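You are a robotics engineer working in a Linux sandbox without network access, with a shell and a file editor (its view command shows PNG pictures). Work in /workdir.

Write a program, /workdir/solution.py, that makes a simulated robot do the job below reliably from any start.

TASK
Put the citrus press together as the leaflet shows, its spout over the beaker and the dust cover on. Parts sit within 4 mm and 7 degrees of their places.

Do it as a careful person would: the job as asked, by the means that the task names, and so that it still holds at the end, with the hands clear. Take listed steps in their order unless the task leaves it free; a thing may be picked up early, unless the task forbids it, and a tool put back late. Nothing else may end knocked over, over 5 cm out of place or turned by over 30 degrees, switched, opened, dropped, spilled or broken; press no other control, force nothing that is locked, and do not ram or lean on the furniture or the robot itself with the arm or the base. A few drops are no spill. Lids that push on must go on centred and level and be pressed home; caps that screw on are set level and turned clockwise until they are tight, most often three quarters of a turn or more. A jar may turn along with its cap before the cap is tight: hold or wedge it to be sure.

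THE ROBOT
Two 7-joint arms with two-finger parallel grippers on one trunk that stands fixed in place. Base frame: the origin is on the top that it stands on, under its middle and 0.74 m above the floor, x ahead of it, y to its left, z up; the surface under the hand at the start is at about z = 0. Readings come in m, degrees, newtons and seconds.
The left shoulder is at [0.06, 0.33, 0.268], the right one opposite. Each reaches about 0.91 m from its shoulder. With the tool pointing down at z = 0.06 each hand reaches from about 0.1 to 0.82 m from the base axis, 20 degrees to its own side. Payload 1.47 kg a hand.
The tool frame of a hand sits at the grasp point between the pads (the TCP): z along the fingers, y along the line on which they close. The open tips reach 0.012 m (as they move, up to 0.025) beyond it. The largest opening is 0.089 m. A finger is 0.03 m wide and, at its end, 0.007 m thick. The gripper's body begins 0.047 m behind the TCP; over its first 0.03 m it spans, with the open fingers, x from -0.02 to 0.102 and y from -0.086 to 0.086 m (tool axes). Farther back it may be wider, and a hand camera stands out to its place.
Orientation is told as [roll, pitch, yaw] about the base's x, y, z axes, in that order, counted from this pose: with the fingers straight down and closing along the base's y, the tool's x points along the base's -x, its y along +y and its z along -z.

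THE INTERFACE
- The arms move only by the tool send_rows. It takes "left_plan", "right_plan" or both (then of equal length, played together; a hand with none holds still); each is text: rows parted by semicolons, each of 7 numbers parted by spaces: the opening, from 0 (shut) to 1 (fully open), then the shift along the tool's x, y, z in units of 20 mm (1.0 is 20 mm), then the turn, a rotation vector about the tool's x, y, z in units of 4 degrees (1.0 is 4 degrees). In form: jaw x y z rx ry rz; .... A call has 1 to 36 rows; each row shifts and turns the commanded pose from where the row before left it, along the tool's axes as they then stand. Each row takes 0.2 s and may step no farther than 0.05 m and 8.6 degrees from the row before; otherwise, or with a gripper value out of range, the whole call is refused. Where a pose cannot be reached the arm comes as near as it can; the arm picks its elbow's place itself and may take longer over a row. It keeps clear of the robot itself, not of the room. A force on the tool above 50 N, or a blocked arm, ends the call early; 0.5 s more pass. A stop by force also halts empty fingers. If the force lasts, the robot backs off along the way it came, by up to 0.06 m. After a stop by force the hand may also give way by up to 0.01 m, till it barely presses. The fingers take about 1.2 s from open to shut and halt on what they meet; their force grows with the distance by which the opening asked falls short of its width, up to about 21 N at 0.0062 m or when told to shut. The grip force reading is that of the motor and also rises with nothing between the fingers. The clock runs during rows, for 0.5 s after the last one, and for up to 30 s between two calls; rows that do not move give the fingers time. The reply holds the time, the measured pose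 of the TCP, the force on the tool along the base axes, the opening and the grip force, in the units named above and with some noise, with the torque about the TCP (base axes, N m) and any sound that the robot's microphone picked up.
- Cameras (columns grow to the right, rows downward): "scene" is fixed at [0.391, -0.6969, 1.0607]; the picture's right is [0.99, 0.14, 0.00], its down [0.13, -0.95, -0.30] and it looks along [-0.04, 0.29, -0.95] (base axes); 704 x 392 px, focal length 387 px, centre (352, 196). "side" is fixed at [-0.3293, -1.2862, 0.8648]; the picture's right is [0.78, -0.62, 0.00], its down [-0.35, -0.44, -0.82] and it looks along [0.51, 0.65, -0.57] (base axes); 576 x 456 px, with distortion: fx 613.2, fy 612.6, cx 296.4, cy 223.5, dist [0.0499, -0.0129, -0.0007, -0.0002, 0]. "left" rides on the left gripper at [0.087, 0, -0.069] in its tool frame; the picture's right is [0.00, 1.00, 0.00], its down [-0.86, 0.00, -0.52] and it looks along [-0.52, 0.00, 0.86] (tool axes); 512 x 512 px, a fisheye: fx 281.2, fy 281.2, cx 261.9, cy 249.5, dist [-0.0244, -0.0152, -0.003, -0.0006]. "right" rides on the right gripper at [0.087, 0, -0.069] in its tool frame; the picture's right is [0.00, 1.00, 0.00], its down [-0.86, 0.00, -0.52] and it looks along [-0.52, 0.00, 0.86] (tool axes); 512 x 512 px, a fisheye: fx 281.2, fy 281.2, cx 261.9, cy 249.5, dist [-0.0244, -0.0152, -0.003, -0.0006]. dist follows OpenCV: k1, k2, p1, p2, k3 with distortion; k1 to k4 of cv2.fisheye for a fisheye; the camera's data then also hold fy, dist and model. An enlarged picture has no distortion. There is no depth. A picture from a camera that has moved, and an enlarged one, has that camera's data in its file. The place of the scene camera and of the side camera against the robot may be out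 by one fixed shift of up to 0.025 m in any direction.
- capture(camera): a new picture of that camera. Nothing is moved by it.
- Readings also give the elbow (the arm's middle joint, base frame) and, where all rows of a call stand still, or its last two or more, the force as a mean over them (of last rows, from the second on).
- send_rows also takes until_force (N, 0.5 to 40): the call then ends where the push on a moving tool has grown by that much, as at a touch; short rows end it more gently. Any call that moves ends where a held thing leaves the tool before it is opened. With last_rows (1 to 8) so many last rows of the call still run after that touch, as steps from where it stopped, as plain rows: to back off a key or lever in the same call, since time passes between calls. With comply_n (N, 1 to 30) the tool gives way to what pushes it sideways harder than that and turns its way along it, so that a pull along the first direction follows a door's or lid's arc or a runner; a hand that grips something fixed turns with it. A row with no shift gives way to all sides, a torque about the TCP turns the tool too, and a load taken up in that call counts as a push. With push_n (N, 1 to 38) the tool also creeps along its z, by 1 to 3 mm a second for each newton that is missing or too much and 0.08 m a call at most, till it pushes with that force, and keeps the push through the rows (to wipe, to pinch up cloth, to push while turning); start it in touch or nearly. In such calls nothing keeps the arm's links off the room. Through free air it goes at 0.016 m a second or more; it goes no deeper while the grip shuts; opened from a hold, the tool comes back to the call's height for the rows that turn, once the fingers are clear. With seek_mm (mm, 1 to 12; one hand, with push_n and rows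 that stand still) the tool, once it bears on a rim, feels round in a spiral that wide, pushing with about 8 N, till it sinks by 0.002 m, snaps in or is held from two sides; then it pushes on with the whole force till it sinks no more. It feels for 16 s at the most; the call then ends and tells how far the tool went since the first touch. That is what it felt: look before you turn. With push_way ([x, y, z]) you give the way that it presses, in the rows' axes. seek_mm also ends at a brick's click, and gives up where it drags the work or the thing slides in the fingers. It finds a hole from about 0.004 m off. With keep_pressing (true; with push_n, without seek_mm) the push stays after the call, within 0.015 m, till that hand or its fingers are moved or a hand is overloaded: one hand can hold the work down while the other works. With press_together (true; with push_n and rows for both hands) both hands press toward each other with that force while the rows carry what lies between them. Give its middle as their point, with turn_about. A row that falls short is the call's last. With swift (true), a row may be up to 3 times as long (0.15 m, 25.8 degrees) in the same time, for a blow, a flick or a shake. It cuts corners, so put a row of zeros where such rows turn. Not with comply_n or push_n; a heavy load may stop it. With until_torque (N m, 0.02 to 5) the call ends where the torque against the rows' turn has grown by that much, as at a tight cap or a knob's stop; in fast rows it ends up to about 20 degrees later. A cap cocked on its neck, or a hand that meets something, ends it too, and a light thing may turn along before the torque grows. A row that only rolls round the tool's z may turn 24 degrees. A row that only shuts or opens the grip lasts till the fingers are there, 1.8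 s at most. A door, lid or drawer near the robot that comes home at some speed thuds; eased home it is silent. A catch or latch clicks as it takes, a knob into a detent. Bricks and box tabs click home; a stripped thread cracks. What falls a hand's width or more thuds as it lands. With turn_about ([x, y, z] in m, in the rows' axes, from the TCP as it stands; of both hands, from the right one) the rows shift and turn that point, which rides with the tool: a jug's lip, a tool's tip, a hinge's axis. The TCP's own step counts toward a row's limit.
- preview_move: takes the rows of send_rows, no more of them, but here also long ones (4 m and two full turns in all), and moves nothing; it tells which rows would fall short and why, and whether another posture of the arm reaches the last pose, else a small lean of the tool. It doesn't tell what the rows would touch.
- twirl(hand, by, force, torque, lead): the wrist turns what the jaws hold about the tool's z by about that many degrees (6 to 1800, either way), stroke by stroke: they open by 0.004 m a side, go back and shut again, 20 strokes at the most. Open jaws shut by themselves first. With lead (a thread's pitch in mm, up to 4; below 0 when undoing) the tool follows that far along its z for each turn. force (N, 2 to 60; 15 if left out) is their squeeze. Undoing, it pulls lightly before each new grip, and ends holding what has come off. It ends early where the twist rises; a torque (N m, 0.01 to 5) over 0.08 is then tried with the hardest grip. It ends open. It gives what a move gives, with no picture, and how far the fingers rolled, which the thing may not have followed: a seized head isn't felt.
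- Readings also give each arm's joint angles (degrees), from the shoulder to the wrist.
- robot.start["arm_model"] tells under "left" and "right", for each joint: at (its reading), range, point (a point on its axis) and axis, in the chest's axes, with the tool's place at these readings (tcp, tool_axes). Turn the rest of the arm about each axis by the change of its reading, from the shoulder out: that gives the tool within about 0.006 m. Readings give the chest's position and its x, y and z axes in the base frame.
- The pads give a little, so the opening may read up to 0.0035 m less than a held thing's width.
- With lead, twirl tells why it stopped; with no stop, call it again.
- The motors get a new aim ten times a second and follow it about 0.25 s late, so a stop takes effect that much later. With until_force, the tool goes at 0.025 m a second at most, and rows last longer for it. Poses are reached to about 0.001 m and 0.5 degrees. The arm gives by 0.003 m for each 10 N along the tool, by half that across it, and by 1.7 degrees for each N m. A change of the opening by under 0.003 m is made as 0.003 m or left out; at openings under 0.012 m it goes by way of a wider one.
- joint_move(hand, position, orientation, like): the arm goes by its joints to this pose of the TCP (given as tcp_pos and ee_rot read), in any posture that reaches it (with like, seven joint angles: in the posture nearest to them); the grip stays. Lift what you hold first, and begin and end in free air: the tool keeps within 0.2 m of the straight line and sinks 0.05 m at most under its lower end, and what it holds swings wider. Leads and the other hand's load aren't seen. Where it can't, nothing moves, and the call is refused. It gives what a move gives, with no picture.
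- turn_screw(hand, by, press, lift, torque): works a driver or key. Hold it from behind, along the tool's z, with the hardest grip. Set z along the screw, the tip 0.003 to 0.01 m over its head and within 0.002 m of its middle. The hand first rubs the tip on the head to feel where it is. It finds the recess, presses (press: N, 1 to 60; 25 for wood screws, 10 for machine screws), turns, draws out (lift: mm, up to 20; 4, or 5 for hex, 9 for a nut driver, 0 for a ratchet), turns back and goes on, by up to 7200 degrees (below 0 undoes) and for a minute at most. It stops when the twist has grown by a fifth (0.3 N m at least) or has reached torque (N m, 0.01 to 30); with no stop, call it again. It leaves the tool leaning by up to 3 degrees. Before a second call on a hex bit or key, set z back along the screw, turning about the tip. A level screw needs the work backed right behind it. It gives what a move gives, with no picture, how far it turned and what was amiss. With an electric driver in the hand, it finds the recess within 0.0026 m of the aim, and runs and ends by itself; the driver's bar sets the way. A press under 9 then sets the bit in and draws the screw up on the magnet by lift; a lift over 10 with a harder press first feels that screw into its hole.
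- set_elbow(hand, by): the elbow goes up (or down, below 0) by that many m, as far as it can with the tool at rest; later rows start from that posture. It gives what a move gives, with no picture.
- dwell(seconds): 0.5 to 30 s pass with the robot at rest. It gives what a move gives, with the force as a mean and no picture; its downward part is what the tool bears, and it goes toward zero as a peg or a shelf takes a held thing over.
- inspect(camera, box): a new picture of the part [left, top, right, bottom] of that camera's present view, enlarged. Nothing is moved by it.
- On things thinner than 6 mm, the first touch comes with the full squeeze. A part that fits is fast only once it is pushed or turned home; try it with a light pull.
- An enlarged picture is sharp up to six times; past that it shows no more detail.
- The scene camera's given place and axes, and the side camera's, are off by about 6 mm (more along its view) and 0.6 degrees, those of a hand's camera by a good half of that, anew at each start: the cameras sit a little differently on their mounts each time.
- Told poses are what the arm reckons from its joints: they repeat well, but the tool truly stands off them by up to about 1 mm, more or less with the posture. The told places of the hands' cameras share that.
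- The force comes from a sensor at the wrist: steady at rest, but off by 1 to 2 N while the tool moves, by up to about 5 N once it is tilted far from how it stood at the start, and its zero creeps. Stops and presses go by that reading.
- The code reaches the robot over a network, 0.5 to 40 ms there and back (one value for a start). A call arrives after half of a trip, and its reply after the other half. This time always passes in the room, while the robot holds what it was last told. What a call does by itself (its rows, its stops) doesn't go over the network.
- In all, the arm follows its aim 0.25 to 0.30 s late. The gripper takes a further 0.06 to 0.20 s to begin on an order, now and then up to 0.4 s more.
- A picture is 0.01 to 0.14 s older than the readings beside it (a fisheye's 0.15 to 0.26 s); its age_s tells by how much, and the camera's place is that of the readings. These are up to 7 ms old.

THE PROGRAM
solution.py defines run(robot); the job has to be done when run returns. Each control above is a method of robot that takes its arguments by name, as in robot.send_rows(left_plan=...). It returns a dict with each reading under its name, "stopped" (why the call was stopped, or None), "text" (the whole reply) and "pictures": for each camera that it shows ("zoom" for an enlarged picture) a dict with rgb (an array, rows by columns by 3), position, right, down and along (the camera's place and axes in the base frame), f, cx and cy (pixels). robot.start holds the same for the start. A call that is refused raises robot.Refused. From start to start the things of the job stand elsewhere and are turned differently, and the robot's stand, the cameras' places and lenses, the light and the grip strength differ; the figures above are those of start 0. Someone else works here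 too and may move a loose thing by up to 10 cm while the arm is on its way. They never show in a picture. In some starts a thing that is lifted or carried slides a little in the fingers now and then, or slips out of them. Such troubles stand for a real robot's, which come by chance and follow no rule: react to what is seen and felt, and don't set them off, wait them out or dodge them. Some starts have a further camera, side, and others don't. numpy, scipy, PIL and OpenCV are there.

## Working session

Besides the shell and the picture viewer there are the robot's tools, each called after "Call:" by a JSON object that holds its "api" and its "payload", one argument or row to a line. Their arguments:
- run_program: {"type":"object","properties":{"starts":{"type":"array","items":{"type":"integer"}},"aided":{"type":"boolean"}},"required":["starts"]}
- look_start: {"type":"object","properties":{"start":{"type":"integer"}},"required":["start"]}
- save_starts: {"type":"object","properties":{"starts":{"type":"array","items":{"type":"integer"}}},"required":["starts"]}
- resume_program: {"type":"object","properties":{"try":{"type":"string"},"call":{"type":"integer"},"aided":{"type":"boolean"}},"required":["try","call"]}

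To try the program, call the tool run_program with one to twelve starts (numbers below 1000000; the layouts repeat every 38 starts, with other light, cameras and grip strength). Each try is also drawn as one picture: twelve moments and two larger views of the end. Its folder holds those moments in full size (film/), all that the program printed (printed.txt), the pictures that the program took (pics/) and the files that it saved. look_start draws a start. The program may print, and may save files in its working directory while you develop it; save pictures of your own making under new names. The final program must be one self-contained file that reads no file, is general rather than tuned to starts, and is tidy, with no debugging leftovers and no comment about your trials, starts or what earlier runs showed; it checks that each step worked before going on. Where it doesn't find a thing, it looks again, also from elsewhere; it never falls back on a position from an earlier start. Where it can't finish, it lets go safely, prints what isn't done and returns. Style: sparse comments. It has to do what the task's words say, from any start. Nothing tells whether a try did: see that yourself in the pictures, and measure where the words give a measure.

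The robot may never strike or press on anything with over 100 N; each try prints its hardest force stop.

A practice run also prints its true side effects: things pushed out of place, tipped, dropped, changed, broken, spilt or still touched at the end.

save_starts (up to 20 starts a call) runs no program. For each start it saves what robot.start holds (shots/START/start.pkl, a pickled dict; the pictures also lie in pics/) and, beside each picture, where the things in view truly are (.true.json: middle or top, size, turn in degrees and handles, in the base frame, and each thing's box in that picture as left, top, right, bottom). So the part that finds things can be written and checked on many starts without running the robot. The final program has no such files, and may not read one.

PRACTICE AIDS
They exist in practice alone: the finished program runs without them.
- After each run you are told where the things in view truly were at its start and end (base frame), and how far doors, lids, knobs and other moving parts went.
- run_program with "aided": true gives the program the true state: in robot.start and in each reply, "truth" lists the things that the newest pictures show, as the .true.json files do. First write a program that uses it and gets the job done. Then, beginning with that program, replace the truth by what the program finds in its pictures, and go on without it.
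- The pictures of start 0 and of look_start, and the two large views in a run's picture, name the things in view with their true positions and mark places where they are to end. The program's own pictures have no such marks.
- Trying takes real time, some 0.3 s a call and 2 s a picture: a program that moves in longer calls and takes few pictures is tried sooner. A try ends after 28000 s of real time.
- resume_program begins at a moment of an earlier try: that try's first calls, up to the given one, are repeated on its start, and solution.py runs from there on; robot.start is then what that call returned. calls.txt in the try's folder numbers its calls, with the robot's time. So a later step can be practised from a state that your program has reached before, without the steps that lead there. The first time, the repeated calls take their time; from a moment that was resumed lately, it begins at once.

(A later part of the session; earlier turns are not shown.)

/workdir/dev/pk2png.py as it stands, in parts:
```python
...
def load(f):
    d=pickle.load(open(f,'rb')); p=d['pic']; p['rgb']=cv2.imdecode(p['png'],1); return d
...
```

```bash
cd /workdir && python3 dev/sum.py runs/020_* | grep -v "   after\|NOT SEATED.*REL\[[^ ]* [^ ]* 0.0"
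```

```text
== runs/020_start38 [644 1065s] DO
   [24 31s] found beaker [(0.31, 0.47, -0.66), (0.08, 0.26, 0.22)] ERR[6.8 -3.8 0.0]
   [52 103s] look dish 0.05/1.00 (-3.9 -4.3 0.0|0.0 0.0 -0.0) ERR[6.3 -54.7 0.0]
   [52 103s] MISHAP the dish is not where it was TRUE [0.176, -0.163, 0.01] z[0.0, 0.019] tilt 0 yaw -123.0
   [75 133s] track [0.39 0.36 0.42] [0.38 0.37 0.44] (0.2 4.2 0.0|0.0 0.0 0.3) ERR[4.1 1.0 0.0 y0.0]
   [75 133s] found beaker [(0.3, 0.47, -0.66), (0.1, 0.26, 0.23)] ERR[6.6 -3.5 0.0]
   [75 133s] spots dish [(0.52, 0.18, -0.16, 0.01), (0.12, 0.28, -0.24, 0.21), (0.09, 0.2, -0.33, 0.18), (0.08, 0.43, 0.14, 0.05)] [ 0.19 -0.21  0.01]
   [88 177s]   fallen dish [ 0.18 -0.16  0.01] 0.72 at [ 175. -162.    9.] z-0.6..18.6 tilt 0 TRUE [0.176, -0.163, 0.01] z[0.0, 0.019] tilt 0 yaw -123.0
   [88 177s] LOCATED dish 0.72 at [ 175. -162.   10.] z0.0..19.0 tilt 0 TRUE [0.176, -0.163, 0.01] z[0.0, 0.019] tilt 0 yaw -123.0
      [104 t=208.0] send_rows STOP stopped in row 29 (left hand): the held thing left the tool; the commanded pose is now the measured one
      [104] heard thud
   [104 208s] MISHAP the dish slipped out of the fingers TRUE [0.327, -0.294, 0.022] z[0.012, 0.031] tilt 0 yaw 143.0
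   [128 239s] track [0.41 0.33 0.41] [0.42 0.36 0.43] (-0.0 4.0 0.0|0.0 0.0 -0.3) ERR[3.9 1.2 0.0 y-0.5]
   [128 239s] found beaker [(0.32, 0.47, -0.66), (0.1, 0.26, 0.22)] ERR[7.0 -3.6 0.0]
   [128 239s] spots dish [(0.5, 0.33, -0.29, 0.02), (0.07, 0.43, 0.14, 0.05), (0.04, 0.42, -0.08, 0.24), (0.03, 0.42, -0.02, 0.19)] [ 0.34 -0.31  0.01]
   [158 302s]   fallen dish [ 0.33 -0.3   0.03] 0.60 at [ 328. -294.   21.] z11.4..30.9 tilt 0 TRUE [0.327, -0.294, 0.022] z[0.012, 0.031] tilt 0 yaw 143.0
   [158 302s] LOCATED dish 0.60 at [ 328. -294.   21.] z11.4..30.9 tilt 0 TRUE [0.327, -0.294, 0.022] z[0.012, 0.031] tilt 0 yaw 143.0
   [158 302s] NOT SEATED dish (-16.8 -4.8 5.7|0.4 -0.1 81.1) REL[-17.7 -107.1 12.0 y-136 t0]
   [179 347s] load dish 0.68/0.68 width 7.5 (0.7 -0.2 0.6|0.0 -0.0 -0.0) ERR[-0.6 1.7 0.2 tilt1]
   [205 391s] load beaker 0.43/0.60 width 56.4 (0.1 -0.1 0.3|0.0 -0.0 -0.0) ERR[-0.3 0.2 0.4]
      [275 t=497.0] send_rows STOP stopped in row 4 (right hand): the held thing left the tool; the commanded pose is now the measured one
   [275 497s] MISHAP the strainer slipped out of the fingers TRUE [0.296, -0.061, 0.015] z[0.0, 0.03] tilt 0 yaw -27.0
   [299 527s] track [0.31 0.45 0.34] [0.31 0.45 0.34] (-0.5 0.6 0.0|0.0 0.0 0.3) ERR[0.7 0.9 0.0 y0.2]
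   [299 527s] spots strainer [(0.37, 0.29, -0.03, 0.02), (0.1, 0.11, -0.31, 0.01), (0.1, 0.44, -0.22, 0.02), (0.09, 0.34, 0.09, 0.17)] [ 0.29 -0.06  0.02]
   [310 556s]   fallen strainer [ 0.3  -0.06  0.04] 0.54 at [296. -61.  15.] z-0.7..29.8 tilt 0 TRUE [0.296, -0.061, 0.015] z[0.0, 0.03] tilt 0 yaw -27.0
   [310 556s] LOCATED strainer 0.54 at [296. -61.  15.] z0.0..30.0 tilt 0 TRUE [0.296, -0.061, 0.015] z[0.0, 0.03] tilt 0 yaw -27.0
   [360 646s] WAY small cone 4.7 right -35 40 [ 0.26 -0.14]
      [365] preview right hand would fall short: row 19 (row 19: the arm would meet the robot's body; short by 0.067 m and 0.0 degrees; another posture of the arm reaches the last pose)
   [365 653s] NOTE blocked True (359.7 -322.7 330.4|178.5 -23.3 0.3) (171.6 -327.4 142.6|-166.1 21.7 52.4)
   [365 653s] WAY small cone 5.2 right -35 40 [ 0.26 -0.14]
      [368] preview right hand would fall short: row 19 (row 19: the arm would meet the robot's body; short by 0.073 m and 0.0 degrees; no clear posture reaches the last pose from here; it does
   [368 656s] NOTE blocked True (359.9 -316.1 330.5|-173.8 -46.6 -0.3) (171.2 -324.8 142.6|158.0 42.5 -49.8)
   [368 656s] WAY small cone 6.7 right -35 40 [ 0.26 -0.14]
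      [371] preview right hand would fall short: row 19 (row 19: the arm would meet the robot's body; short by 0.073 m and 0.0 degrees; no clear posture reaches the last pose from here; it does
   [371 660s] NOTE blocked True (359.7 -324.8 330.2|173.9 -46.6 0.0) (171.2 -328.2 142.6|-158.1 42.2 49.9)
   [371 660s] WAY small cone 7.5 right -35 40 [ 0.26 -0.14]
      [384] preview right hand would fall short: row 1, 2 (row 1: the arm would meet the robot's body; short by 0.103 m and 0.0 degrees; another posture of the arm reaches the last pose)
   [384 678s] NOTE blocked True (171.0 -326.1 41.2|166.2 21.9 -52.6) (262.5 -133.7 72.6|147.9 61.3 -46.8)
      [385] preview right hand would fall short: row 1, 2 (row 1: the arm would meet the robot's body; short by 0.103 m and 0.0 degrees; another posture of the arm reaches the last pose)
   [385 678s] NOTE blocked True (171.0 -326.1 41.2|166.2 21.9 -52.6) (263.1 -137.0 72.6|-165.9 21.8 52.5)
      [386] preview right hand would fall short: row 1, 2 (row 1: the arm would meet the robot's body; short by 0.103 m and 0.0 degrees; another posture of the arm reaches the last pose)
   [386 678s] NOTE blocked True (171.0 -326.1 41.2|166.2 21.9 -52.6) (259.4 -132.6 72.6|91.1 118.7 -28.9)
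      [387] preview right hand would fall short: row 1, 2 (row 1: the arm would meet the robot's body; short by 0.103 m and 0.0 degrees; another posture of the arm reaches the last pose)
   [387 678s] NOTE blocked True (171.0 -326.1 41.2|166.2 21.9 -52.6) (261.4 -138.9 72.6|-135.8 78.4 42.9)
      [388] preview right hand would fall short: row 1, 2 (row 1: the arm would meet the robot's body; short by 0.103 m and 0.0 degrees; another posture of the arm reaches the last pose)
   [388 678s] NOTE blocked True (171.0 -326.1 41.2|166.2 21.9 -52.6) (257.8 -133.3 72.6|56.1 135.4 -17.8)
      [389] preview right hand would fall short: row 1, 2 (row 1: the arm would meet the robot's body; short by 0.103 m and 0.0 degrees; another posture of the arm reaches the last pose)
   [389 678s] NOTE blocked True (171.0 -326.1 41.2|166.2 21.9 -52.6) (263.0 -134.4 72.6|158.1 42.4 -50.0)
      [390] preview right hand would fall short: row 1, 2 (row 1: the arm would meet the robot's body; short by 0.103 m and 0.0 degrees; another posture of the arm reaches the last pose)
   [390 678s] NOTE blocked True (171.0 -326.1 41.2|166.2 21.9 -52.6) (261.1 -132.7 72.6|122.3 93.8 -38.7)
      [391] preview right hand would fall short: row 1, 2 (row 1: the arm would meet the robot's body; short by 0.103 m and 0.0 degrees; another posture of the arm reaches the last pose)
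   [391 678s] NOTE blocked True (171.0 -326.1 41.2|166.2 21.9 -52.6) (262.8 -137.7 72.6|-157.9 42.3 49.9)
   [391 678s] MISHAP the small cone cannot be brought there as it is held TRUE [0.169, -0.327, 0.028] z[0.009, 0.047] tilt 0 yaw -138.0
      [393] preview right hand would fall short: row 1 (row 1: the arm would meet the robot's body; short by 0.103 m and 0.0 degrees; another posture of the arm reaches the last pose)
   [393 679s] NOTE blocked True (170.9 -326.0 42.0|166.2 21.9 -52.6) (376.9 -134.7 72.6|18.9 143.9 -6.1)
      [394] preview right hand would fall short: row 1, 2 (row 1: the arm would meet the robot's body; short by 0.103 m and 0.0 degrees; another posture of the arm reaches the last pose)
   [394 679s] NOTE blocked True (170.9 -326.0 42.0|166.2 21.9 -52.6) (383.3 -135.2 72.6|166.1 21.9 -52.5)
      [395] preview right hand would fall short: row 1, 2 (row 1: the arm would meet the robot's body; short by 0.103 m and 0.0 degrees; another posture of the arm reaches the last pose)
   [395 679s] NOTE blocked True (170.9 -326.0 42.0|166.2 21.9 -52.6) (380.3 -132.5 72.6|107.2 107.3 -34.0)
      [396] preview right hand would fall short: row 1 (row 1: the arm would meet the robot's body; short by 0.103 m and 0.0 degrees; another posture of the arm reaches the last pose)
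   [396 679s] NOTE blocked True (170.9 -326.0 42.0|166.2 21.9 -52.6) (378.1 -138.6 72.6|-73.9 128.0 23.3)
      [397] preview right hand would fall short: row 1, 2 (row 1: the arm would meet the robot's body; short by 0.103 m and 0.0 degrees; another posture of the arm reaches the last pose)
   [397 679s] NOTE blocked True (170.9 -326.0 42.0|166.2 21.9 -52.6) (378.6 -132.8 72.6|74.0 128.1 -23.5)
      [398] preview right hand would fall short: row 1, 2 (row 1: the arm would meet the robot's body; short by 0.103 m and 0.0 degrees; another posture of the arm reaches the last pose)
   [398 679s] NOTE blocked True (170.9 -326.0 42.0|166.2 21.9 -52.6) (381.9 -133.1 72.6|135.9 78.5 -43.0)
      [399] preview right hand would fall short: row 1, 2 (row 1: the arm would meet the robot's body; short by 0.103 m and 0.0 degrees; another posture of the arm reaches the last pose)
   [399 679s] NOTE blocked True (170.9 -326.0 42.0|166.2 21.9 -52.6) (383.3 -136.1 72.6|-171.5 -0.0 54.3)
      [400] preview right hand would fall short: row 1 (row 1: the arm would meet the robot's body; short by 0.103 m and 0.0 degrees; another posture of the arm reaches the last pose)
   [400 679s] NOTE blocked True (170.9 -326.0 42.0|166.2 21.9 -52.6) (376.7 -135.6 72.6|-0.0 144.9 -0.1)
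      [405] preview right hand would fall short: row 1, 2 (row 1: the arm would meet the robot's body; short by 0.102 m and 0.0 degrees; another posture of the arm reaches the last pose)
   [405 684s] NOTE blocked True (170.5 -326.2 41.4|166.1 22.1 -52.6) (319.8 -321.1 330.0|178.4 23.6 0.0)
      [407] preview right hand would fall short: row 1, 2 (row 1: the arm would meet the robot's body; short by 0.102 m and 0.0 degrees; another posture of the arm reaches the last pose)
   [407 685s] NOTE blocked True (170.5 -326.2 41.4|166.1 22.1 -52.6) (319.8 -321.1 330.0|178.4 23.6 0.0)
   [428 710s] track [0.37 0.44 0.36] [0.37 0.44 0.36] (-0.8 0.0 0.0|0.0 0.0 0.2) ERR[0.8 1.0 0.0 y0.2]
   [428 710s] spots small cone [(0.55, 0.17, -0.32, 0.01), (0.24, 0.24, -0.33, 0.15), (0.16, 0.19, -0.4, 0.12), (0.15, 0.2, -0.44, 0.19)] [ 0.17 -0.33  0.02]
   [439 735s]   fallen small cone [ 0.17 -0.32  0.01] 0.54 at [ 169. -326.   19.] z-0.7..38.3 tilt 2 TRUE [0.169, -0.327, 0.019] z[0.0, 0.038] tilt 0 yaw -138.0
   [439 735s] LOCATED small cone 0.54 at [ 169. -326.   19.] z0.0..38.0 tilt 0 TRUE [0.169, -0.327, 0.019] z[0.0, 0.038] tilt 0 yaw -138.0
   [439 735s] WAY small cone 14.9 right -24 40 [ 0.46 -0.14]
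      [446] preview right hand would fall short: row 18 (row 18: the arm would meet the robot's body; short by 0.073 m and 0.0 degrees; another posture of the arm reaches the last pose)
   [446 756s] NOTE blocked True (359.6 -319.5 330.2|178.4 -23.2 0.1) (169.0 -326.1 142.3|-171.7 22.4 36.5)
   [446 756s] WAY small cone 15.4 right -24 40 [ 0.46 -0.14]
      [449] preview right hand would fall short: row 18 (row 18: the arm would meet the robot's body; short by 0.076 m and 0.0 degrees; no clear posture reaches the last pose from here; it does
   [449 760s] NOTE blocked True (359.7 -319.2 330.2|173.8 46.6 0.2) (169.0 -326.0 142.3|164.4 44.2 -34.9)
   [449 760s] WAY small cone 16.7 right -24 40 [ 0.46 -0.14]
      [452] preview right hand would fall short: row 18 (row 18: the arm would meet the robot's body; short by 0.078 m and 0.0 degrees; no clear posture reaches the last pose from here)
   [452 764s] NOTE blocked True (359.7 -319.5 329.9|173.9 -46.1 -0.0) (169.0 -326.1 142.3|-164.5 43.9 35.0)
   [452 764s] WAY small cone 17.7 right -24 40 [ 0.46 -0.14]
      [465] preview right hand would fall short: row 1, 2 (row 1: the arm would meet the robot's body; short by 0.098 m and 0.0 degrees; another posture of the arm reaches the last pose)
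   [465 783s] NOTE blocked True (169.4 -326.2 47.0|171.8 23.0 -36.4) (460.7 -136.5 72.7|-154.9 64.0 32.9)
      [466] preview right hand would fall short: row 1, 2 (row 1: the arm would meet the robot's body; short by 0.098 m and 0.0 degrees; another posture of the arm reaches the last pose)
   [466 783s] NOTE blocked True (169.4 -326.2 47.0|171.8 23.0 -36.4) (460.6 -135.1 72.7|154.9 64.3 -33.0)
      [467] preview right hand would fall short: row 1, 2 (row 1: the arm would meet the robot's body; short by 0.098 m and 0.0 degrees; another posture of the arm reaches the last pose)
   [467 783s] NOTE blocked True (169.4 -326.2 47.0|171.8 23.0 -36.4) (459.4 -135.1 72.7|79.1 137.2 -16.9)
      [468] preview right hand would fall short: row 1, 2 (row 1: the arm would meet the robot's body; short by 0.098 m and 0.0 degrees; another posture of the arm reaches the last pose)
   [468 783s] NOTE blocked True (169.4 -326.2 47.0|171.8 23.0 -36.4) (460.9 -136.2 72.7|-164.5 43.9 34.9)
      [469] preview right hand would fall short: row 1, 2 (row 1: the arm would meet the robot's body; short by 0.098 m and 0.0 degrees; another posture of the arm reaches the last pose)
   [469 783s] NOTE blocked True (169.4 -326.2 47.0|171.8 23.0 -36.4) (460.6 -136.6 72.7|-143.2 82.5 30.4)
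      [470] preview right hand would fall short: row 1, 2 (row 1: the arm would meet the robot's body; short by 0.098 m and 0.0 degrees; another posture of the arm reaches the last pose)
   [470 783s] NOTE blocked True (169.4 -326.2 47.0|171.8 23.0 -36.4) (460.2 -134.9 72.7|129.4 99.5 -27.6)
      [471] preview right hand would fall short: row 1, 2 (row 1: the arm would meet the robot's body; short by 0.098 m and 0.0 degrees; another posture of the arm reaches the last pose)
   [471 783s] NOTE blocked True (169.4 -326.2 47.0|171.8 23.0 -36.4) (460.9 -135.5 72.7|171.7 22.7 -36.5)
      [472] preview right hand would fall short: row 1, 2 (row 1: the arm would meet the robot's body; short by 0.098 m and 0.0 degrees; another posture of the arm reaches the last pose)
   [472 783s] NOTE blocked True (169.4 -326.2 47.0|171.8 23.0 -36.4) (459.3 -135.2 72.7|60.1 145.4 -12.9)
   [472 783s] MISHAP the small cone cannot be brought there as it is held TRUE [0.169, -0.327, 0.033] z[0.014, 0.052] tilt 0 yaw -138.0
      [474] preview right hand would fall short: row 1, 2 (row 1: the arm would meet the robot's body; short by 0.098 m and 0.0 degrees; another posture of the arm reaches the last pose)
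   [474 784s] NOTE blocked True (169.4 -326.2 46.9|171.8 23.0 -36.4) (260.3 -136.7 72.7|-129.5 99.2 27.4)
      [475] preview right hand would fall short: row 1, 2 (row 1: the arm would meet the robot's body; short by 0.098 m and 0.0 degrees; another posture of the arm reaches the last pose)
   [475 784s] NOTE blocked True (169.4 -326.2 46.9|171.8 23.0 -36.4) (259.1 -135.5 72.7|40.4 151.3 -8.7)
      [476] preview right hand would fall short: row 1, 2 (row 1: the arm would meet the robot's body; short by 0.098 m and 0.0 degrees; another posture of the arm reaches the last pose)
   [476 784s] NOTE blocked True (169.4 -326.2 46.9|171.8 23.0 -36.4) (260.9 -136.0 72.7|-171.6 22.4 36.4)
      [477] preview right hand would fall short: row 1, 18 (row 1: the arm would meet the robot's body; short by 0.098 m and 0.0 degrees; another posture of the arm reaches the last pose)
   [477 784s] NOTE blocked True (169.4 -326.2 46.9|171.8 23.0 -36.4) (259.1 -136.2 72.7|-20.5 154.8 4.2)
      [478] preview right hand would fall short: row 1, 2 (row 1: the arm would meet the robot's body; short by 0.098 m and 0.0 degrees; another posture of the arm reaches the last pose)
   [478 784s] NOTE blocked True (169.4 -326.2 46.9|171.8 23.0 -36.4) (259.9 -134.9 72.7|114.0 114.2 -24.3)
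      [479] preview right hand would fall short: row 1, 2 (row 1: the arm would meet the robot's body; short by 0.098 m and 0.0 degrees; another posture of the arm reaches the last pose)
   [479 784s] NOTE blocked True (169.4 -326.2 46.9|171.8 23.0 -36.4) (260.6 -136.6 72.7|-143.2 82.5 30.4)
      [480] preview right hand would fall short: row 1, 2 (row 1: the arm would meet the robot's body; short by 0.098 m and 0.0 degrees; another posture of the arm reaches the last pose)
   [480 784s] NOTE blocked True (169.4 -326.2 46.9|171.8 23.0 -36.4) (260.8 -135.3 72.7|164.5 44.2 -35.0)
      [481] preview right hand would fall short: row 1, 2, 27 (row 1: the arm would meet the robot's body; short by 0.098 m and 0.0 degrees; another posture of the arm reaches the last pose)
   [481 784s] NOTE blocked True (169.4 -326.2 46.9|171.8 23.0 -36.4) (259.8 -136.8 72.7|-97.3 126.6 20.6)
      [486] preview right hand would fall short: row 1, 2 (row 1: the arm would meet the robot's body; short by 0.088 m and 0.0 degrees; another posture of the arm reaches the last pose)
   [486 790s] NOTE blocked True (169.1 -326.5 47.8|171.7 23.0 -36.5) (319.9 -321.7 330.0|178.4 23.8 0.0)
   [507 820s] track [0.36 0.45 0.35] [0.36 0.45 0.35] (-0.8 -0.0 0.0|0.0 0.0 0.0) ERR[0.7 1.0 0.0 y0.0]
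   [507 820s] spots small cone [(0.55, 0.17, -0.32, 0.01), (0.24, 0.24, -0.33, 0.15), (0.15, 0.19, -0.4, 0.13), (0.15, 0.2, -0.44, 0.19)] [ 0.17 -0.33  0.02]
   [518 846s]   fallen small cone [ 0.17 -0.32  0.01] 0.57 at [ 168. -326.   19.] z-1.3..38.0 tilt 3 TRUE [0.169, -0.327, 0.019] z[0.0, 0.038] tilt 0 yaw -138.0
   [518 846s] LOCATED small cone 0.57 at [ 169. -326.   19.] z0.0..38.0 tilt 0 TRUE [0.169, -0.327, 0.019] z[0.0, 0.038] tilt 0 yaw -138.0
   [518 846s] WAY small cone 27.4 right -35 40 [ 0.2 -0.1]
      [525] preview right hand would fall short: row 16, 17, 18, 19 (row 16: the arm would meet the robot's body; short by 0.003 m and 0.0 degrees; no clear posture reaches the last pose from h
   [525 868s] NOTE blocked True (359.5 -326.8 329.8|167.8 -64.8 0.1) (171.1 -328.7 142.6|-150.0 57.8 47.3)
   [525 868s] WAY small cone 27.8 right -35 40 [ 0.2 -0.1]
      [528] preview right hand would fall short: row 16, 17, 18, 19 (row 16: the arm would meet the robot's body; short by 0.003 m and 0.0 degrees; no clear posture reaches the last pose from h
   [528 875s] NOTE blocked True (359.3 -313.7 329.8|164.3 73.0 0.1) (170.8 -324.0 142.6|145.8 64.7 -46.0)
   [528 875s] WAY small cone 28.6 right -24 40 [ 0.2 -0.1]
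   [644 1065s] review beaker [0.4  0.36] (1.4 -0.1 0.0|0.0 0.0 0.2) REL[-2.2 -98.4 10.0 y129 t0]
  BAD dish 1.3, beake 4.2!!, spind 0.5/0°, bowl 0.8/0°, strai 1.3, paddl 0.5/0°, small 0.5/0°, large 2.0, cover 1.5
== runs/020_start42 [330 535s] DON
   [248 404s] WAY large cone 3.4 left 24 57 [ 0.2  -0.07]
  ok dish 1.2, beake 1.8, spind 0.2/-1°, bowl 0.5/0°, strai 1.1, paddl 0.2/-1°, small 0.8/2°, large 1.3, cover 2.1
== runs/020_start50 [309 493s] DON
   [60 113s] load dish 0.69/0.67 width 6.7 (0.1 -0.8 -2.9|0.0 0.0 0.0) ERR[-0.1 -0.3 -1.0]
   [111 187s] pushed spindle {} short -0.5 [-0.6 -1.8  4.1] ERR[-0.9 -0.8 -0.5 y-0.2] 
   [181 298s] pushed strainer {} short 1.4 [-0.3  0.  -1. ] ERR[-1.8 -2.4 -0.6 tilt1] 
   [291 465s] load cover 0.59/0.52 width 25.5 (-0.2 0.9 -5.1|0.0 -0.0 0.0) ERR[-1.0 -1.0 0.0]
   [309 493s] review beaker [0.6 0.4] (1.4 0.0 0.0|0.0 0.0 0.0) REL[-2.1 -102.0 10.0 y106 t0]
  ok dish 1.1, beake 2.1, spind 1.0/-1°, bowl 1.0/-2°, strai 2.1, paddl 1.0/-1°, small 0.3/-1°, large 0.3, cover 1.0
== runs/020_start52 [333 561s] DON
   [62 115s] load dish 0.74/0.73 width 7.2 (-0.0 1.6 -0.2|0.0 0.0 0.0) ERR[1.9 -0.7 -0.0]
   [107 185s] load beaker 0.41/0.55 width 55.6 (0.6 -0.9 1.5|-0.0 -0.0 0.0) ERR[-0.1 0.1 1.8]
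   [168 283s] pushed bowl {} short 4.1 [-2.7 -0.9  6. ] ERR[-0.9 0.6 1.1 y-6.4 tilt1] 
      [170 t=296.2] send_rows STOP stopped in row 4 (right hand): it sank and bears again, or is held from two sides; the commanded pose is now the measured one
   [170 296s] pushed bowl {'seek_mm': 3} short 2.3 [ 0.1 -0.2  0.8] ERR[-1.4 -0.0 3.3 y-7.2 tilt3] 
   [175 304s] load bowl 0.62/0.71 width 26.8 (-1.2 -0.6 0.9|-2.1 2.9 7.7) ERR[-1.5 1.9 4.1 y0.4 tilt3]
  ok dish 0.7, beake 1.4, spind 0.5/1°, bowl 1.1/-1°, strai 1.3, paddl 1.3/1°, small 0.5/3°, large 1.3, cover 1.3
== runs/020_start53 [332 562s] DON
   [106 186s] load beaker 0.44/0.55 width 56.3 (-0.5 -1.0 0.1|0.0 -0.0 -0.0) ERR[-0.3 0.5 0.3]
   [180 302s] load strainer 0.44/0.61 width 5.6 (-0.8 -1.1 -0.8|-1.3 0.9 0.1) ERR[0.2 0.2 -0.9]
   [185 314s] WAY paddle 3.7 left -24 26 [0.3 0.1]
  ok dish 0.7, beake 1.6, spind 0.9/0°, bowl 1.2/-1°, strai 2.3, paddl 1.6/1°, small 1.9/0°, large 2.3, cover 3.6
== runs/020_start55 [388 676s] DON
   [74 129s] look beaker 0.03/1.00 (1.0 0.2 0.0|0.0 0.0 0.0) ERR[74.8 -57.1 0.0]
   [74 129s] MISHAP the beaker is not where it was TRUE [0.393, -0.39, 0.033] z[0.0, 0.066] tilt 0 yaw -176.0
   [97 157s] track [0.58 0.47 0.49 0.45 0.53] [0.58 0.47 0.49 0.45 0.53] (-0.2 0.6 0.0|0.0 0.0 -0.2) ERR[0.7 0.7 0.0 y0.2]
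   [97 157s] spots beaker [(0.41, 0.4, -0.39, 0.04), (0.08, 0.35, -0.28, 0.17), (0.06, 0.33, -0.23, 0.24), (0.05, 0.56, -0.36, 0.03)] [ 0.47 -0.45  0.03]
   [110 197s]   fallen beaker [ 0.39 -0.39  0.05] 0.62 at [ 394. -389.   34.] z0.8..67.2 tilt 0 TRUE [0.393, -0.39, 0.033] z[0.0, 0.066] tilt 0 yaw -176.0
   [110 197s] LOCATED beaker 0.62 at [ 394. -389.   33.] z0.0..66.0 tilt 0 TRUE [0.393, -0.39, 0.033] z[0.0, 0.066] tilt 0 yaw -176.0
   [211 363s] pushed bowl {} short 3.5 [-1.4  2.4  5.9] ERR[-1.2 -0.2 4.5 y6.6 tilt3] 
   [213 381s] pushed bowl {'seek_mm': 3} short 2.1 [-1.3 -1.   4.7] ERR[-0.7 0.4 4.1 y6.3 tilt4] 
   [218 389s] load bowl 0.67/0.78 width 26.7 (0.1 -0.1 1.2|-2.1 -2.2 -7.1) ERR[-1.6 0.3 4.6 y-0.5 tilt3]
  ok dish 0.4, beake 1.4, spind 0.5/1°, bowl 0.2/-1°, strai 1.3, paddl 0.5/1°, small 0.5/3°, large 1.3, cover 1.3
== runs/020_start56 [459 812s] DON
      [126 t=212.1] send_rows STOP stopped in row 20 (left hand): the held thing left the tool; the commanded pose is now the measured one
      [126] heard thud
   [126 212s] MISHAP the spindle slipped out of the fingers TRUE [0.506, 0.212, 0.009] z[-0.004, 0.023] tilt 92 yaw 48.0
   [150 243s] track [0.45 0.42 0.51 0.36 0.42] [0.45 0.42 0.51 0.36 0.42] (0.4 0.0 0.0|0.0 0.0 -0.3) ERR[-0.1 -0.6 0.0 y-0.1]
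   [150 243s] spots spindle [(0.33, 0.37, 0.06, 0.01), (0.28, 0.54, 0.23, 0.01), (0.27, 0.42, 0.17, 0.18), (0.26, 0.44, 0.18, 0.15)] [0.43 0.14 0.03]
   [161 274s]   fallen spindle [0.38 0.05 0.05] 0.08 at [366.  44.  53.] z26.2..77.8 tilt 33 TRUE [0.53, 0.238, 0.009] z[-0.001, 0.019] tilt 90 yaw -134.0
   [161 274s]   fallen spindle [0.42 0.02 0.01] 0.10 at [415.  36.  26.] z8.6..39.1 tilt 71 TRUE [0.53, 0.238, 0.009] z[-0.001, 0.019] tilt 90 yaw -134.0
   [161 274s]   fallen spindle [0.37 0.06 0.01] 0.10 at [415.  36.  26.] z8.6..39.1 tilt 71 TRUE [0.53, 0.238, 0.009] z[-0.001, 0.019] tilt 90 yaw -134.0
   [176 322s]   fallen spindle [0.53 0.23 0.01] 0.43 at [531. 239.   8.] z-1.1..17.1 tilt 90 TRUE [0.53, 0.238, 0.009] z[-0.001, 0.019] tilt 90 yaw -134.0
   [176 322s]   fallen spindle [0.37 0.12 0.01] 0.43 at [531. 239.   8.] z-1.1..17.1 tilt 90 TRUE [0.53, 0.238, 0.009] z[-0.001, 0.019] tilt 90 yaw -134.0
   [176 322s]   fallen spindle [0.51 0.07 0.02] 0.43 at [531. 239.   8.] z-1.1..17.1 tilt 90 TRUE [0.53, 0.238, 0.009] z[-0.001, 0.019] tilt 90 yaw -134.0
   [176 322s]   fallen spindle [0.43 0.14 0.03] 0.43 at [531. 239.   8.] z-1.1..17.1 tilt 90 TRUE [0.53, 0.238, 0.009] z[-0.001, 0.019] tilt 90 yaw -134.0
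   [176 322s] LOCATED spindle 0.43 at [531. 239.   8.] z-1.1..17.1 tilt 90 TRUE [0.53, 0.238, 0.009] z[-0.001, 0.019] tilt 90 yaw -134.0
   [176 322s] NOT SEATED spindle (-168.1 66.5 -95.1|-31.7 87.0 42.8) REL[-149.4 84.9 -1.0 y-42 t90]
   [176 322s] WAY spindle 8.0 left 90.0 18 [0.31 0.01]
   [193 376s] load spindle 0.74/0.68 width 17.5 (0.3 -0.3 -1.3|-0.0 0.0 -0.0) ERR[25.9 6.6 10.7 y5.1 tilt90]
   [197 384s] WAY spindle 4.6 left 55 18 [ 0.24 -0.06]
   [214 411s] load spindle 0.81/0.60 width 17.5 (0.3 0.8 1.2|0.0 0.0 -0.0) ERR[0.6 2.5 1.7 y-0.1 tilt5]
   [290 539s] load strainer 0.53/0.57 width 5.6 (0.7 0.2 -3.9|0.0 -0.0 0.0) ERR[0.7 -0.3 2.0]
      [361 t=651.2] send_rows STOP stopped in row 10 (right hand): the held thing left the tool; the commanded pose is now the measured one
      [361] heard thud
   [361 651s] MISHAP the large cone slipped out of the fingers TRUE [0.417, -0.32, 0.024] z[0.0, 0.048] tilt 0 yaw -45.0
   [385 684s] track [0.44 0.41 0.45 0.44 0.46] [0.44 0.41 0.45 0.44 0.46] (-0.5 0.5 0.0|0.0 0.0 0.0) ERR[0.0 -0.4 0.0 y0.1]
   [385 684s] spots large cone [(0.26, 0.42, -0.32, 0.01), (0.05, 0.55, 0.04, 0.04), (0.05, 0.37, -0.41, 0.14), (0.02, 0.26, 0.7, 0.04)] [ 0.37 -0.11  0.02]
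   [398 714s]   fallen large cone [ 0.42 -0.32  0.01] 0.50 at [ 417. -320.   22.] z-2.6..45.9 tilt 1 TRUE [0.417, -0.32, 0.024] z[0.0, 0.048] tilt 0 yaw -45.0
   [398 714s] LOCATED large cone 0.50 at [ 417. -321.   24.] z0.0..48.0 tilt 0 TRUE [0.417, -0.32, 0.024] z[0.0, 0.048] tilt 0 yaw -45.0
  ok dish 1.0, beake 1.2, spind 0.4/0°, bowl 1.0/0°, strai 1.7, paddl 0.4/0°, small 0.4/1°, large 0.4, cover 1.4
== runs/020_start57 [297 479s] DON
   [297 479s] review beaker [0.56] (1.2 -0.4 0.0|0.0 0.0 -0.0) REL[-0.2 -103.0 10.0 y-69 t0]
  ok dish 1.4, beake 1.0, spind 0.4/0°, bowl 0.4/1°, strai 1.1, paddl 1.1/2°, small 1.1/2°, large 1.7, cover 1.7
```

```bash
cd /workdir && grep -n "calibrated\|SEATED\|anchor\|press \|load \|touch\|review\|WAY" runs/020_start53/log.txt | cut -c1-200 | tail -32; echo; grep "calibrated\|SEATED\|anchor\|press \|load \|touch\|review\|WAY\|ref " runs/020_start38/log.txt | cut -c1-200 | head -32
```

```text
79:[206 348s] WAY paddle 0.6 left 0 26 False
84:[223 374s] press 0.72/0.72 (0.2 -0.4 0.0|0.0 0.0 -0.1) ERR[0.9 1.2 0.0 y0.3]
85:[223 374s]   anchor spindle [0.68] (0.0 -0.0 0.0|0.0 0.0 0.0) ERR[0.8 0.5 0.0 y-0.4]
86:[225 377s] load paddle 0.65/0.76 width 25.9 (0.1 -2.2 -0.5|-0.1 0.0 -0.2) ERR[0.9 -0.2 -0.9 y0.2]
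87:[227 392s] touch paddle False short -0.6 [-1.1  0.3  3.2] ERR[1.3 -0.4 -0.6 y0.2]
88:[230 395s] SEATED paddle 0.74/0.63/0.73 (0.7 -0.3 0.0|0.0 0.0 -0.5) (-0.2 -0.2 -0.4|-0.0 -0.0 0.6) ERR[0.2 1.2 0.0 y-0.2] REL[-1.0 1.2 134.0 y0 t0]
89:[230 395s] WAY small cone 0.9 right 0 40 False
94:[249 429s] press 0.69/0.69 (0.3 -0.5 0.0|0.0 0.0 -0.0) ERR[0.5 1.0 0.0 y0.3]
95:[249 429s]   anchor spindle [0.6] (0.0 -0.2 0.0|0.0 0.0 0.0) ERR[0.4 0.5 0.0 y0.6]
96:[251 432s] load small cone 0.65/0.71 width 39.9 (-0.1 -0.3 -0.2|-0.0 -0.0 -0.0) ERR[0.5 -0.0 0.0]
97:[253 435s] touch small cone True short 10.2 [-0.1 -0.6  0.8] ERR[0.2 -0.2 0.2]
98:[255 438s] touch small cone True short 9.6 [-0.2 -0.4  0.8] ERR[0.3 0.2 -0.4]
99:[257 441s] touch small cone True short 9.8 [ 0.1 -0.1 -0.1] ERR[0.1 -0.3 -0.2]
100:[259 444s] touch small cone True short 9.4 [ 0.1 -0.4  0.4] ERR[0.2 0.3 0.4]
101:[261 448s] touch small cone True short 9.3 [-0.2 -0.6  0.6] ERR[-0.2 -0.3 0.3]
102:[263 451s] touch small cone True short 8.8 [-0.1 -0.3  0.6] ERR[0.1 -0.4 -0.2]
103:[265 455s] touch small cone True short 0.1 [ 0.  -0.3  0.7] ERR[-0.4 0.5 0.1]
104:[269 460s] SEATED small cone 0.64/1.00/0.64 (0.0 -0.1 0.0|0.0 0.0 41.9) (-0.1 -0.0 -0.2|-0.0 -0.2 0.0) ERR[0.4 0.5 0.0] REL[-0.9 0.2 146.0 y180 t0]
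105:[269 460s] WAY large cone 0.4 left 0 57 False
110:[288 495s] press 0.67/0.69 (-0.4 0.7 0.0|0.0 0.0 0.1) ERR[1.2 1.3 0.0 y0.3]
111:[288 495s]   anchor small cone [0.49] (0.2 -0.0 0.0|0.0 0.0 0.0) ERR[1.2 1.0 0.0]
112:[290 498s] load large cone 0.58/0.65 width 55.6 (-0.5 0.6 -0.2|0.0 0.0 0.0) ERR[0.6 0.6 -0.1]
113:[292 505s] touch large cone True short -0.6 [-0.5 -0.2  0.8] ERR[0.5 0.3 -0.6]
114:[295 508s] SEATED large cone 0.54/1.00/0.57 (-0.0 1.2 0.0|0.0 0.0 -0.1) (-0.1 0.1 -0.0|0.3 0.5 -0.0) ERR[0.9 1.0 0.0] REL[-2.0 1.1 149.0 y-32 t0]
115:[295 508s] WAY cover 0.1 left 0 26 False
120:[312 530s] press 0.68/0.67 (-0.7 0.0 0.0|0.0 0.0 -0.0) ERR[1.3 1.9 0.0 y0.3]
121:[312 530s]   anchor large cone [0.34] (-0.3 0.0 0.0|0.0 0.0 -0.0) ERR[0.8 1.8 0.0]
122:[314 534s] load cover 0.59/0.58 width 25.9 (0.3 -1.2 -0.0|0.0 0.0 -0.0) ERR[1.1 0.2 -0.2]
123:[316 540s] touch cover True short -0.2 [-0.6 -0.1  0.6] ERR[0.4 0.3 -0.2]
124:[319 543s] SEATED cover 0.64/1.00/0.63 (0.5 -0.4 0.0|0.0 0.0 0.2) (0.2 0.0 0.1|0.1 -0.2 -0.0) ERR[0.4 0.7 0.0] REL[-3.1 1.9 140.0 y-158 t0]
125:[332 562s] review beaker [0.59 0.46] (-0.2 -0.8 0.0|0.0 0.0 0.0) REL[0.4 -100.4 10.0 y38 t0]
126:[332 562s] review cover [0.42 0.54 0.55] (0.3 -0.2 0.0|0.0 0.0 1.9) REL[-3.1 1.9 140.0 y-158 t0]

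[24 31s] WAY dish 1.1 left 0 8 False
[43 88s] calibrated left [0.67 0.64 0.69 0.68 0.72] (-4.1 0.3 -1.1|-0.0 -0.2 0.2) ERR[-0.1 0.5 0.0 y-0.2]
[88 177s] NOT SEATED dish (-170.7 -134.7 -6.0|-0.0 -0.0 -135.3) REL[-170.7 -235.7 0.0 y-42 t0]
[88 177s] WAY dish 1.3 left 0 8 False
[101 200s] ref 0.68 (-0.8 -0.6 -0.3|0.1 -0.1 -0.2) bias (-0.0 0.0 0.0|0.0 -0.0 0.0)
[145 280s] calibrated right [0.69 0.68 0.7  0.53 0.62] (2.9 -1.7 -5.5|-0.1 -0.1 0.0) ERR[0.3 0.2 0.0 y-0.2]
[158 302s] NOT SEATED dish (-16.8 -4.8 5.7|0.4 -0.1 81.1) REL[-17.7 -107.1 12.0 y-136 t0]
[158 302s] WAY dish 1.2 left 12 8 False
[173 337s] ref 0.57 (-2.7 -0.7 -0.8|0.3 0.0 -0.4) bias (-0.3 -0.7 1.4|-0.0 -0.0 -0.0)
[177 345s] press 0.64/0.64 (-1.0 -0.2 0.0|0.0 0.0 0.0) ERR[-0.0 1.2 0.0 y-0.1]
[177 345s]   anchor tray [0.53] (0.2 -0.4 0.0|0.0 0.0 0.0) ERR[-0.4 1.0 0.0 y-0.1]
[179 347s] load dish 0.68/0.68 width 7.5 (0.7 -0.2 0.6|0.0 -0.0 -0.0) ERR[-0.6 1.7 0.2 tilt1]
[181 351s] touch dish True short -0.5 [0.  0.2 0.8] ERR[-0.4 1.2 -0.5 tilt1]
[184 354s] SEATED dish 0.76/1.00/0.76 (0.7 -1.1 0.0|0.0 0.0 0.1) (-0.0 -0.1 0.3|0.1 0.0 -0.0) ERR[0.6 1.2 0.0] REL[0.3 -101.8 6.0 y-93 t0]
[184 354s] WAY beaker 0.4 right 0 57 False
[199 382s] ref 0.55 (-0.7 -0.2 0.3|-0.0 -0.2 0.1) bias (0.3 -0.3 0.7|0.0 0.0 0.0)
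[203 389s] press 0.69/0.70 (1.4 0.6 0.0|0.0 0.0 -0.0) ERR[0.8 -0.1 0.0 y-0.2]
[203 389s]   anchor dish [0.63] (-0.0 0.1 0.0|0.0 0.0 -0.0) ERR[1.3 0.0 0.0]
[205 391s] load beaker 0.43/0.60 width 56.4 (0.1 -0.1 0.3|0.0 -0.0 -0.0) ERR[-0.3 0.2 0.4]
[207 396s] touch beaker True short 0.2 [ 0.  -0.2  0.9] ERR[-0.5 0.0 0.2]
[210 400s] SEATED beaker 0.72/1.00/0.74 (-0.2 0.1 0.0|0.0 0.0 -0.1) (0.4 -0.4 1.1|0.0 0.0 -0.0) ERR[0.1 -0.0 0.0] REL[0.5 -100.8 10.0 y141 t0]
[210 400s] WAY spindle 0.3 right 0 10 False
[223 418s] ref 0.75 (0.3 -0.3 0.4|0.1 0.1 -0.0) bias (0.0 0.3 0.3|0.0 -0.0 -0.0)
[227 424s] press 0.70/0.70 (-0.5 -0.4 0.0|0.0 0.0 0.0) ERR[0.3 0.4 0.0 y-0.2]
[227 424s]   anchor drive [0.67] (-0.0 0.1 0.0|0.0 0.0 -0.0) ERR[0.4 0.4 0.0 y-0.2]
[229 426s] load spindle 0.68/0.73 width 9.9 (0.2 0.8 -2.2|-0.0 0.0 -0.0) ERR[-0.2 -0.3 0.2 y-0.5]
[231 431s] touch spindle True short 0.2 [-0.2 -0.4  1. ] ERR[-0.4 0.0 0.2 y-0.0]
[234 434s] SEATED spindle 0.72/1.00/0.72 (-0.3 0.2 0.0|0.0 0.0 0.2) (-0.0 0.3 0.6|-0.0 0.1 -0.0) ERR[0.1 0.0 0.0 y0.1] REL[-0.7 0.6 103.0 y-90 t0]
[234 434s] WAY bowl 0.6 right 0 29 False
[247 452s] ref 0.64 (-0.5 0.6 -0.1|-0.5 0.1 -0.2) bias (-0.3 0.0 0.6|-0.0 -0.0 -0.2)
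[251 459s] press 0.62/0.63 (0.1 -0.1 0.0|0.0 0.0 0.1) ERR[0.2 0.2 0.0 y-0.1]
[251 459s]   anchor spindle [0.66] (-0.1 -0.1 0.0|0.0 0.0 0.0) ERR[-0.1 -0.0 0.0 y0.2]
```

```bash
cd /workdir && cat > dev/trace.py <<'E'
import sys,glob,pickle
run=sys.argv[1]; names=sys.argv[2:]
last=None
for f in sorted(glob.glob(run+'/v*.pkl')):
    d=pickle.load(open(f,'rb'))
    s=[(t['centre'],t['yaw'],t['tilt']) for n,t in d['truth'].items() if any(k in n for k in names)]
    if s!=last: print(f[-8:-4],d['tag'],s)
    last=s
E
for r in 020_start38 019_start46 019_start47 020_start50; do echo $r; python3 dev/trace.py runs/$r beaker "drip dish" | tail -14; done
```

```text
020_start38
0007 survey [([0.186, -0.214, 0.01], -125.0, 0), ([0.468, -0.652, 0.033], 21.0, 0)]
0052 look dish [([0.176, -0.163, 0.01], -123.0, 0), ([0.468, -0.652, 0.033], 21.0, 0)]
0101 ref dish [([0.175, -0.162, 0.01], -122.0, 0), ([0.468, -0.652, 0.033], 21.0, 0)]
0111 survey [([0.327, -0.294, 0.022], 143.0, 0), ([0.468, -0.652, 0.033], 21.0, 0)]
0173 ref dish [([0.326, -0.292, 0.022], 147.0, 1), ([0.468, -0.652, 0.033], 21.0, 0)]
0177 seat dish [([0.336, -0.31, 0.072], -174.0, 1), ([0.468, -0.652, 0.033], 21.0, 0)]
0179 load dish [([0.335, -0.311, 0.041], -174.0, 1), ([0.468, -0.652, 0.033], 21.0, 0)]
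0184 seated dish [([0.335, -0.311, 0.016], -174.0, 0), ([0.468, -0.652, 0.033], 21.0, 0)]
0199 ref beaker [([0.335, -0.311, 0.016], -174.0, 0), ([0.469, -0.651, 0.033], 21.0, 0)]
0203 seat beaker [([0.335, -0.311, 0.016], -174.0, 0), ([0.335, -0.309, 0.108], 60.0, 0)]
0205 load beaker [([0.335, -0.311, 0.016], -174.0, 0), ([0.337, -0.311, 0.076], 60.0, 0)]
0210 seated beaker [([0.335, -0.311, 0.016], -174.0, 0), ([0.336, -0.311, 0.043], 60.0, 0)]
0411 survey [([0.336, -0.311, 0.016], -174.0, 0), ([0.338, -0.308, 0.043], 48.0, 0)]
019_start46
0007 survey [([0.155, 0.217, 0.01], 48.0, 0), ([0.395, -0.013, 0.033], -160.0, 0)]
0054 ref dish [([0.154, 0.217, 0.01], 49.0, 0), ([0.395, -0.013, 0.033], -160.0, 0)]
0058 seat dish [([0.177, 0.071, 0.072], 105.0, 0), ([0.395, -0.013, 0.033], -160.0, 0)]
0060 load dish [([0.178, 0.071, 0.039], 106.0, 0), ([0.395, -0.013, 0.033], -160.0, 0)]
0065 seated dish [([0.178, 0.072, 0.016], 105.0, 0), ([0.395, -0.013, 0.033], -160.0, 0)]
0082 seat beaker [([0.178, 0.072, 0.016], 105.0, 0), ([0.177, 0.072, 0.107], -118.0, 0)]
0084 load beaker [([0.178, 0.072, 0.016], 105.0, 0), ([0.177, 0.072, 0.076], -118.0, 0)]
0089 seated beaker [([0.178, 0.072, 0.016], 105.0, 0), ([0.179, 0.073, 0.043], -118.0, 0)]
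019_start47
0007 survey [([0.186, 0.052, 0.01], -70.0, 0), ([0.267, -0.192, 0.033], -79.0, 0)]
0054 ref dish [([0.186, 0.052, 0.01], -71.0, 0), ([0.267, -0.192, 0.033], -79.0, 0)]
0058 seat dish [([0.332, -0.014, 0.072], 4.0, 0), ([0.267, -0.192, 0.033], -79.0, 0)]
0060 load dish [([0.332, -0.013, 0.039], 5.0, 0), ([0.267, -0.192, 0.033], -79.0, 0)]
0065 seated dish [([0.332, -0.014, 0.016], 4.0, 0), ([0.267, -0.192, 0.033], -79.0, 0)]
0078 ref beaker [([0.332, -0.014, 0.016], 4.0, 0), ([0.267, -0.191, 0.033], -79.0, 0)]
0082 seat beaker [([0.332, -0.014, 0.016], 4.0, 0), ([0.333, -0.015, 0.107], -109.0, 0)]
0084 load beaker [([0.332, -0.014, 0.016], 4.0, 0), ([0.332, -0.014, 0.076], -109.0, 0)]
0089 seated beaker [([0.332, -0.014, 0.016], 4.0, 0), ([0.333, -0.013, 0.043], -109.0, 0)]
020_start50
0007 survey [([0.165, 0.092, 0.01], -115.0, 0), ([0.416, -0.271, 0.033], 19.0, 0)]
0054 ref dish [([0.164, 0.091, 0.01], -116.0, 0), ([0.416, -0.271, 0.033], 19.0, 0)]
0058 seat dish [([0.322, 0.112, 0.07], -41.0, 0), ([0.416, -0.271, 0.033], 19.0, 0)]
0060 load dish [([0.323, 0.113, 0.037], -41.0, 0), ([0.416, -0.271, 0.033], 19.0, 0)]
0065 seated dish [([0.322, 0.113, 0.016], -41.0, 0), ([0.416, -0.271, 0.033], 19.0, 0)]
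0078 ref beaker [([0.322, 0.113, 0.016], -41.0, 0), ([0.416, -0.27, 0.033], 18.0, 0)]
0082 seat beaker [([0.322, 0.113, 0.016], -41.0, 0), ([0.322, 0.113, 0.107], 20.0, 0)]
0084 load beaker [([0.322, 0.113, 0.016], -41.0, 0), ([0.323, 0.113, 0.076], 19.0, 0)]
0089 seated beaker [([0.322, 0.113, 0.016], -41.0, 0), ([0.322, 0.114, 0.043], 17.0, 0)]
```

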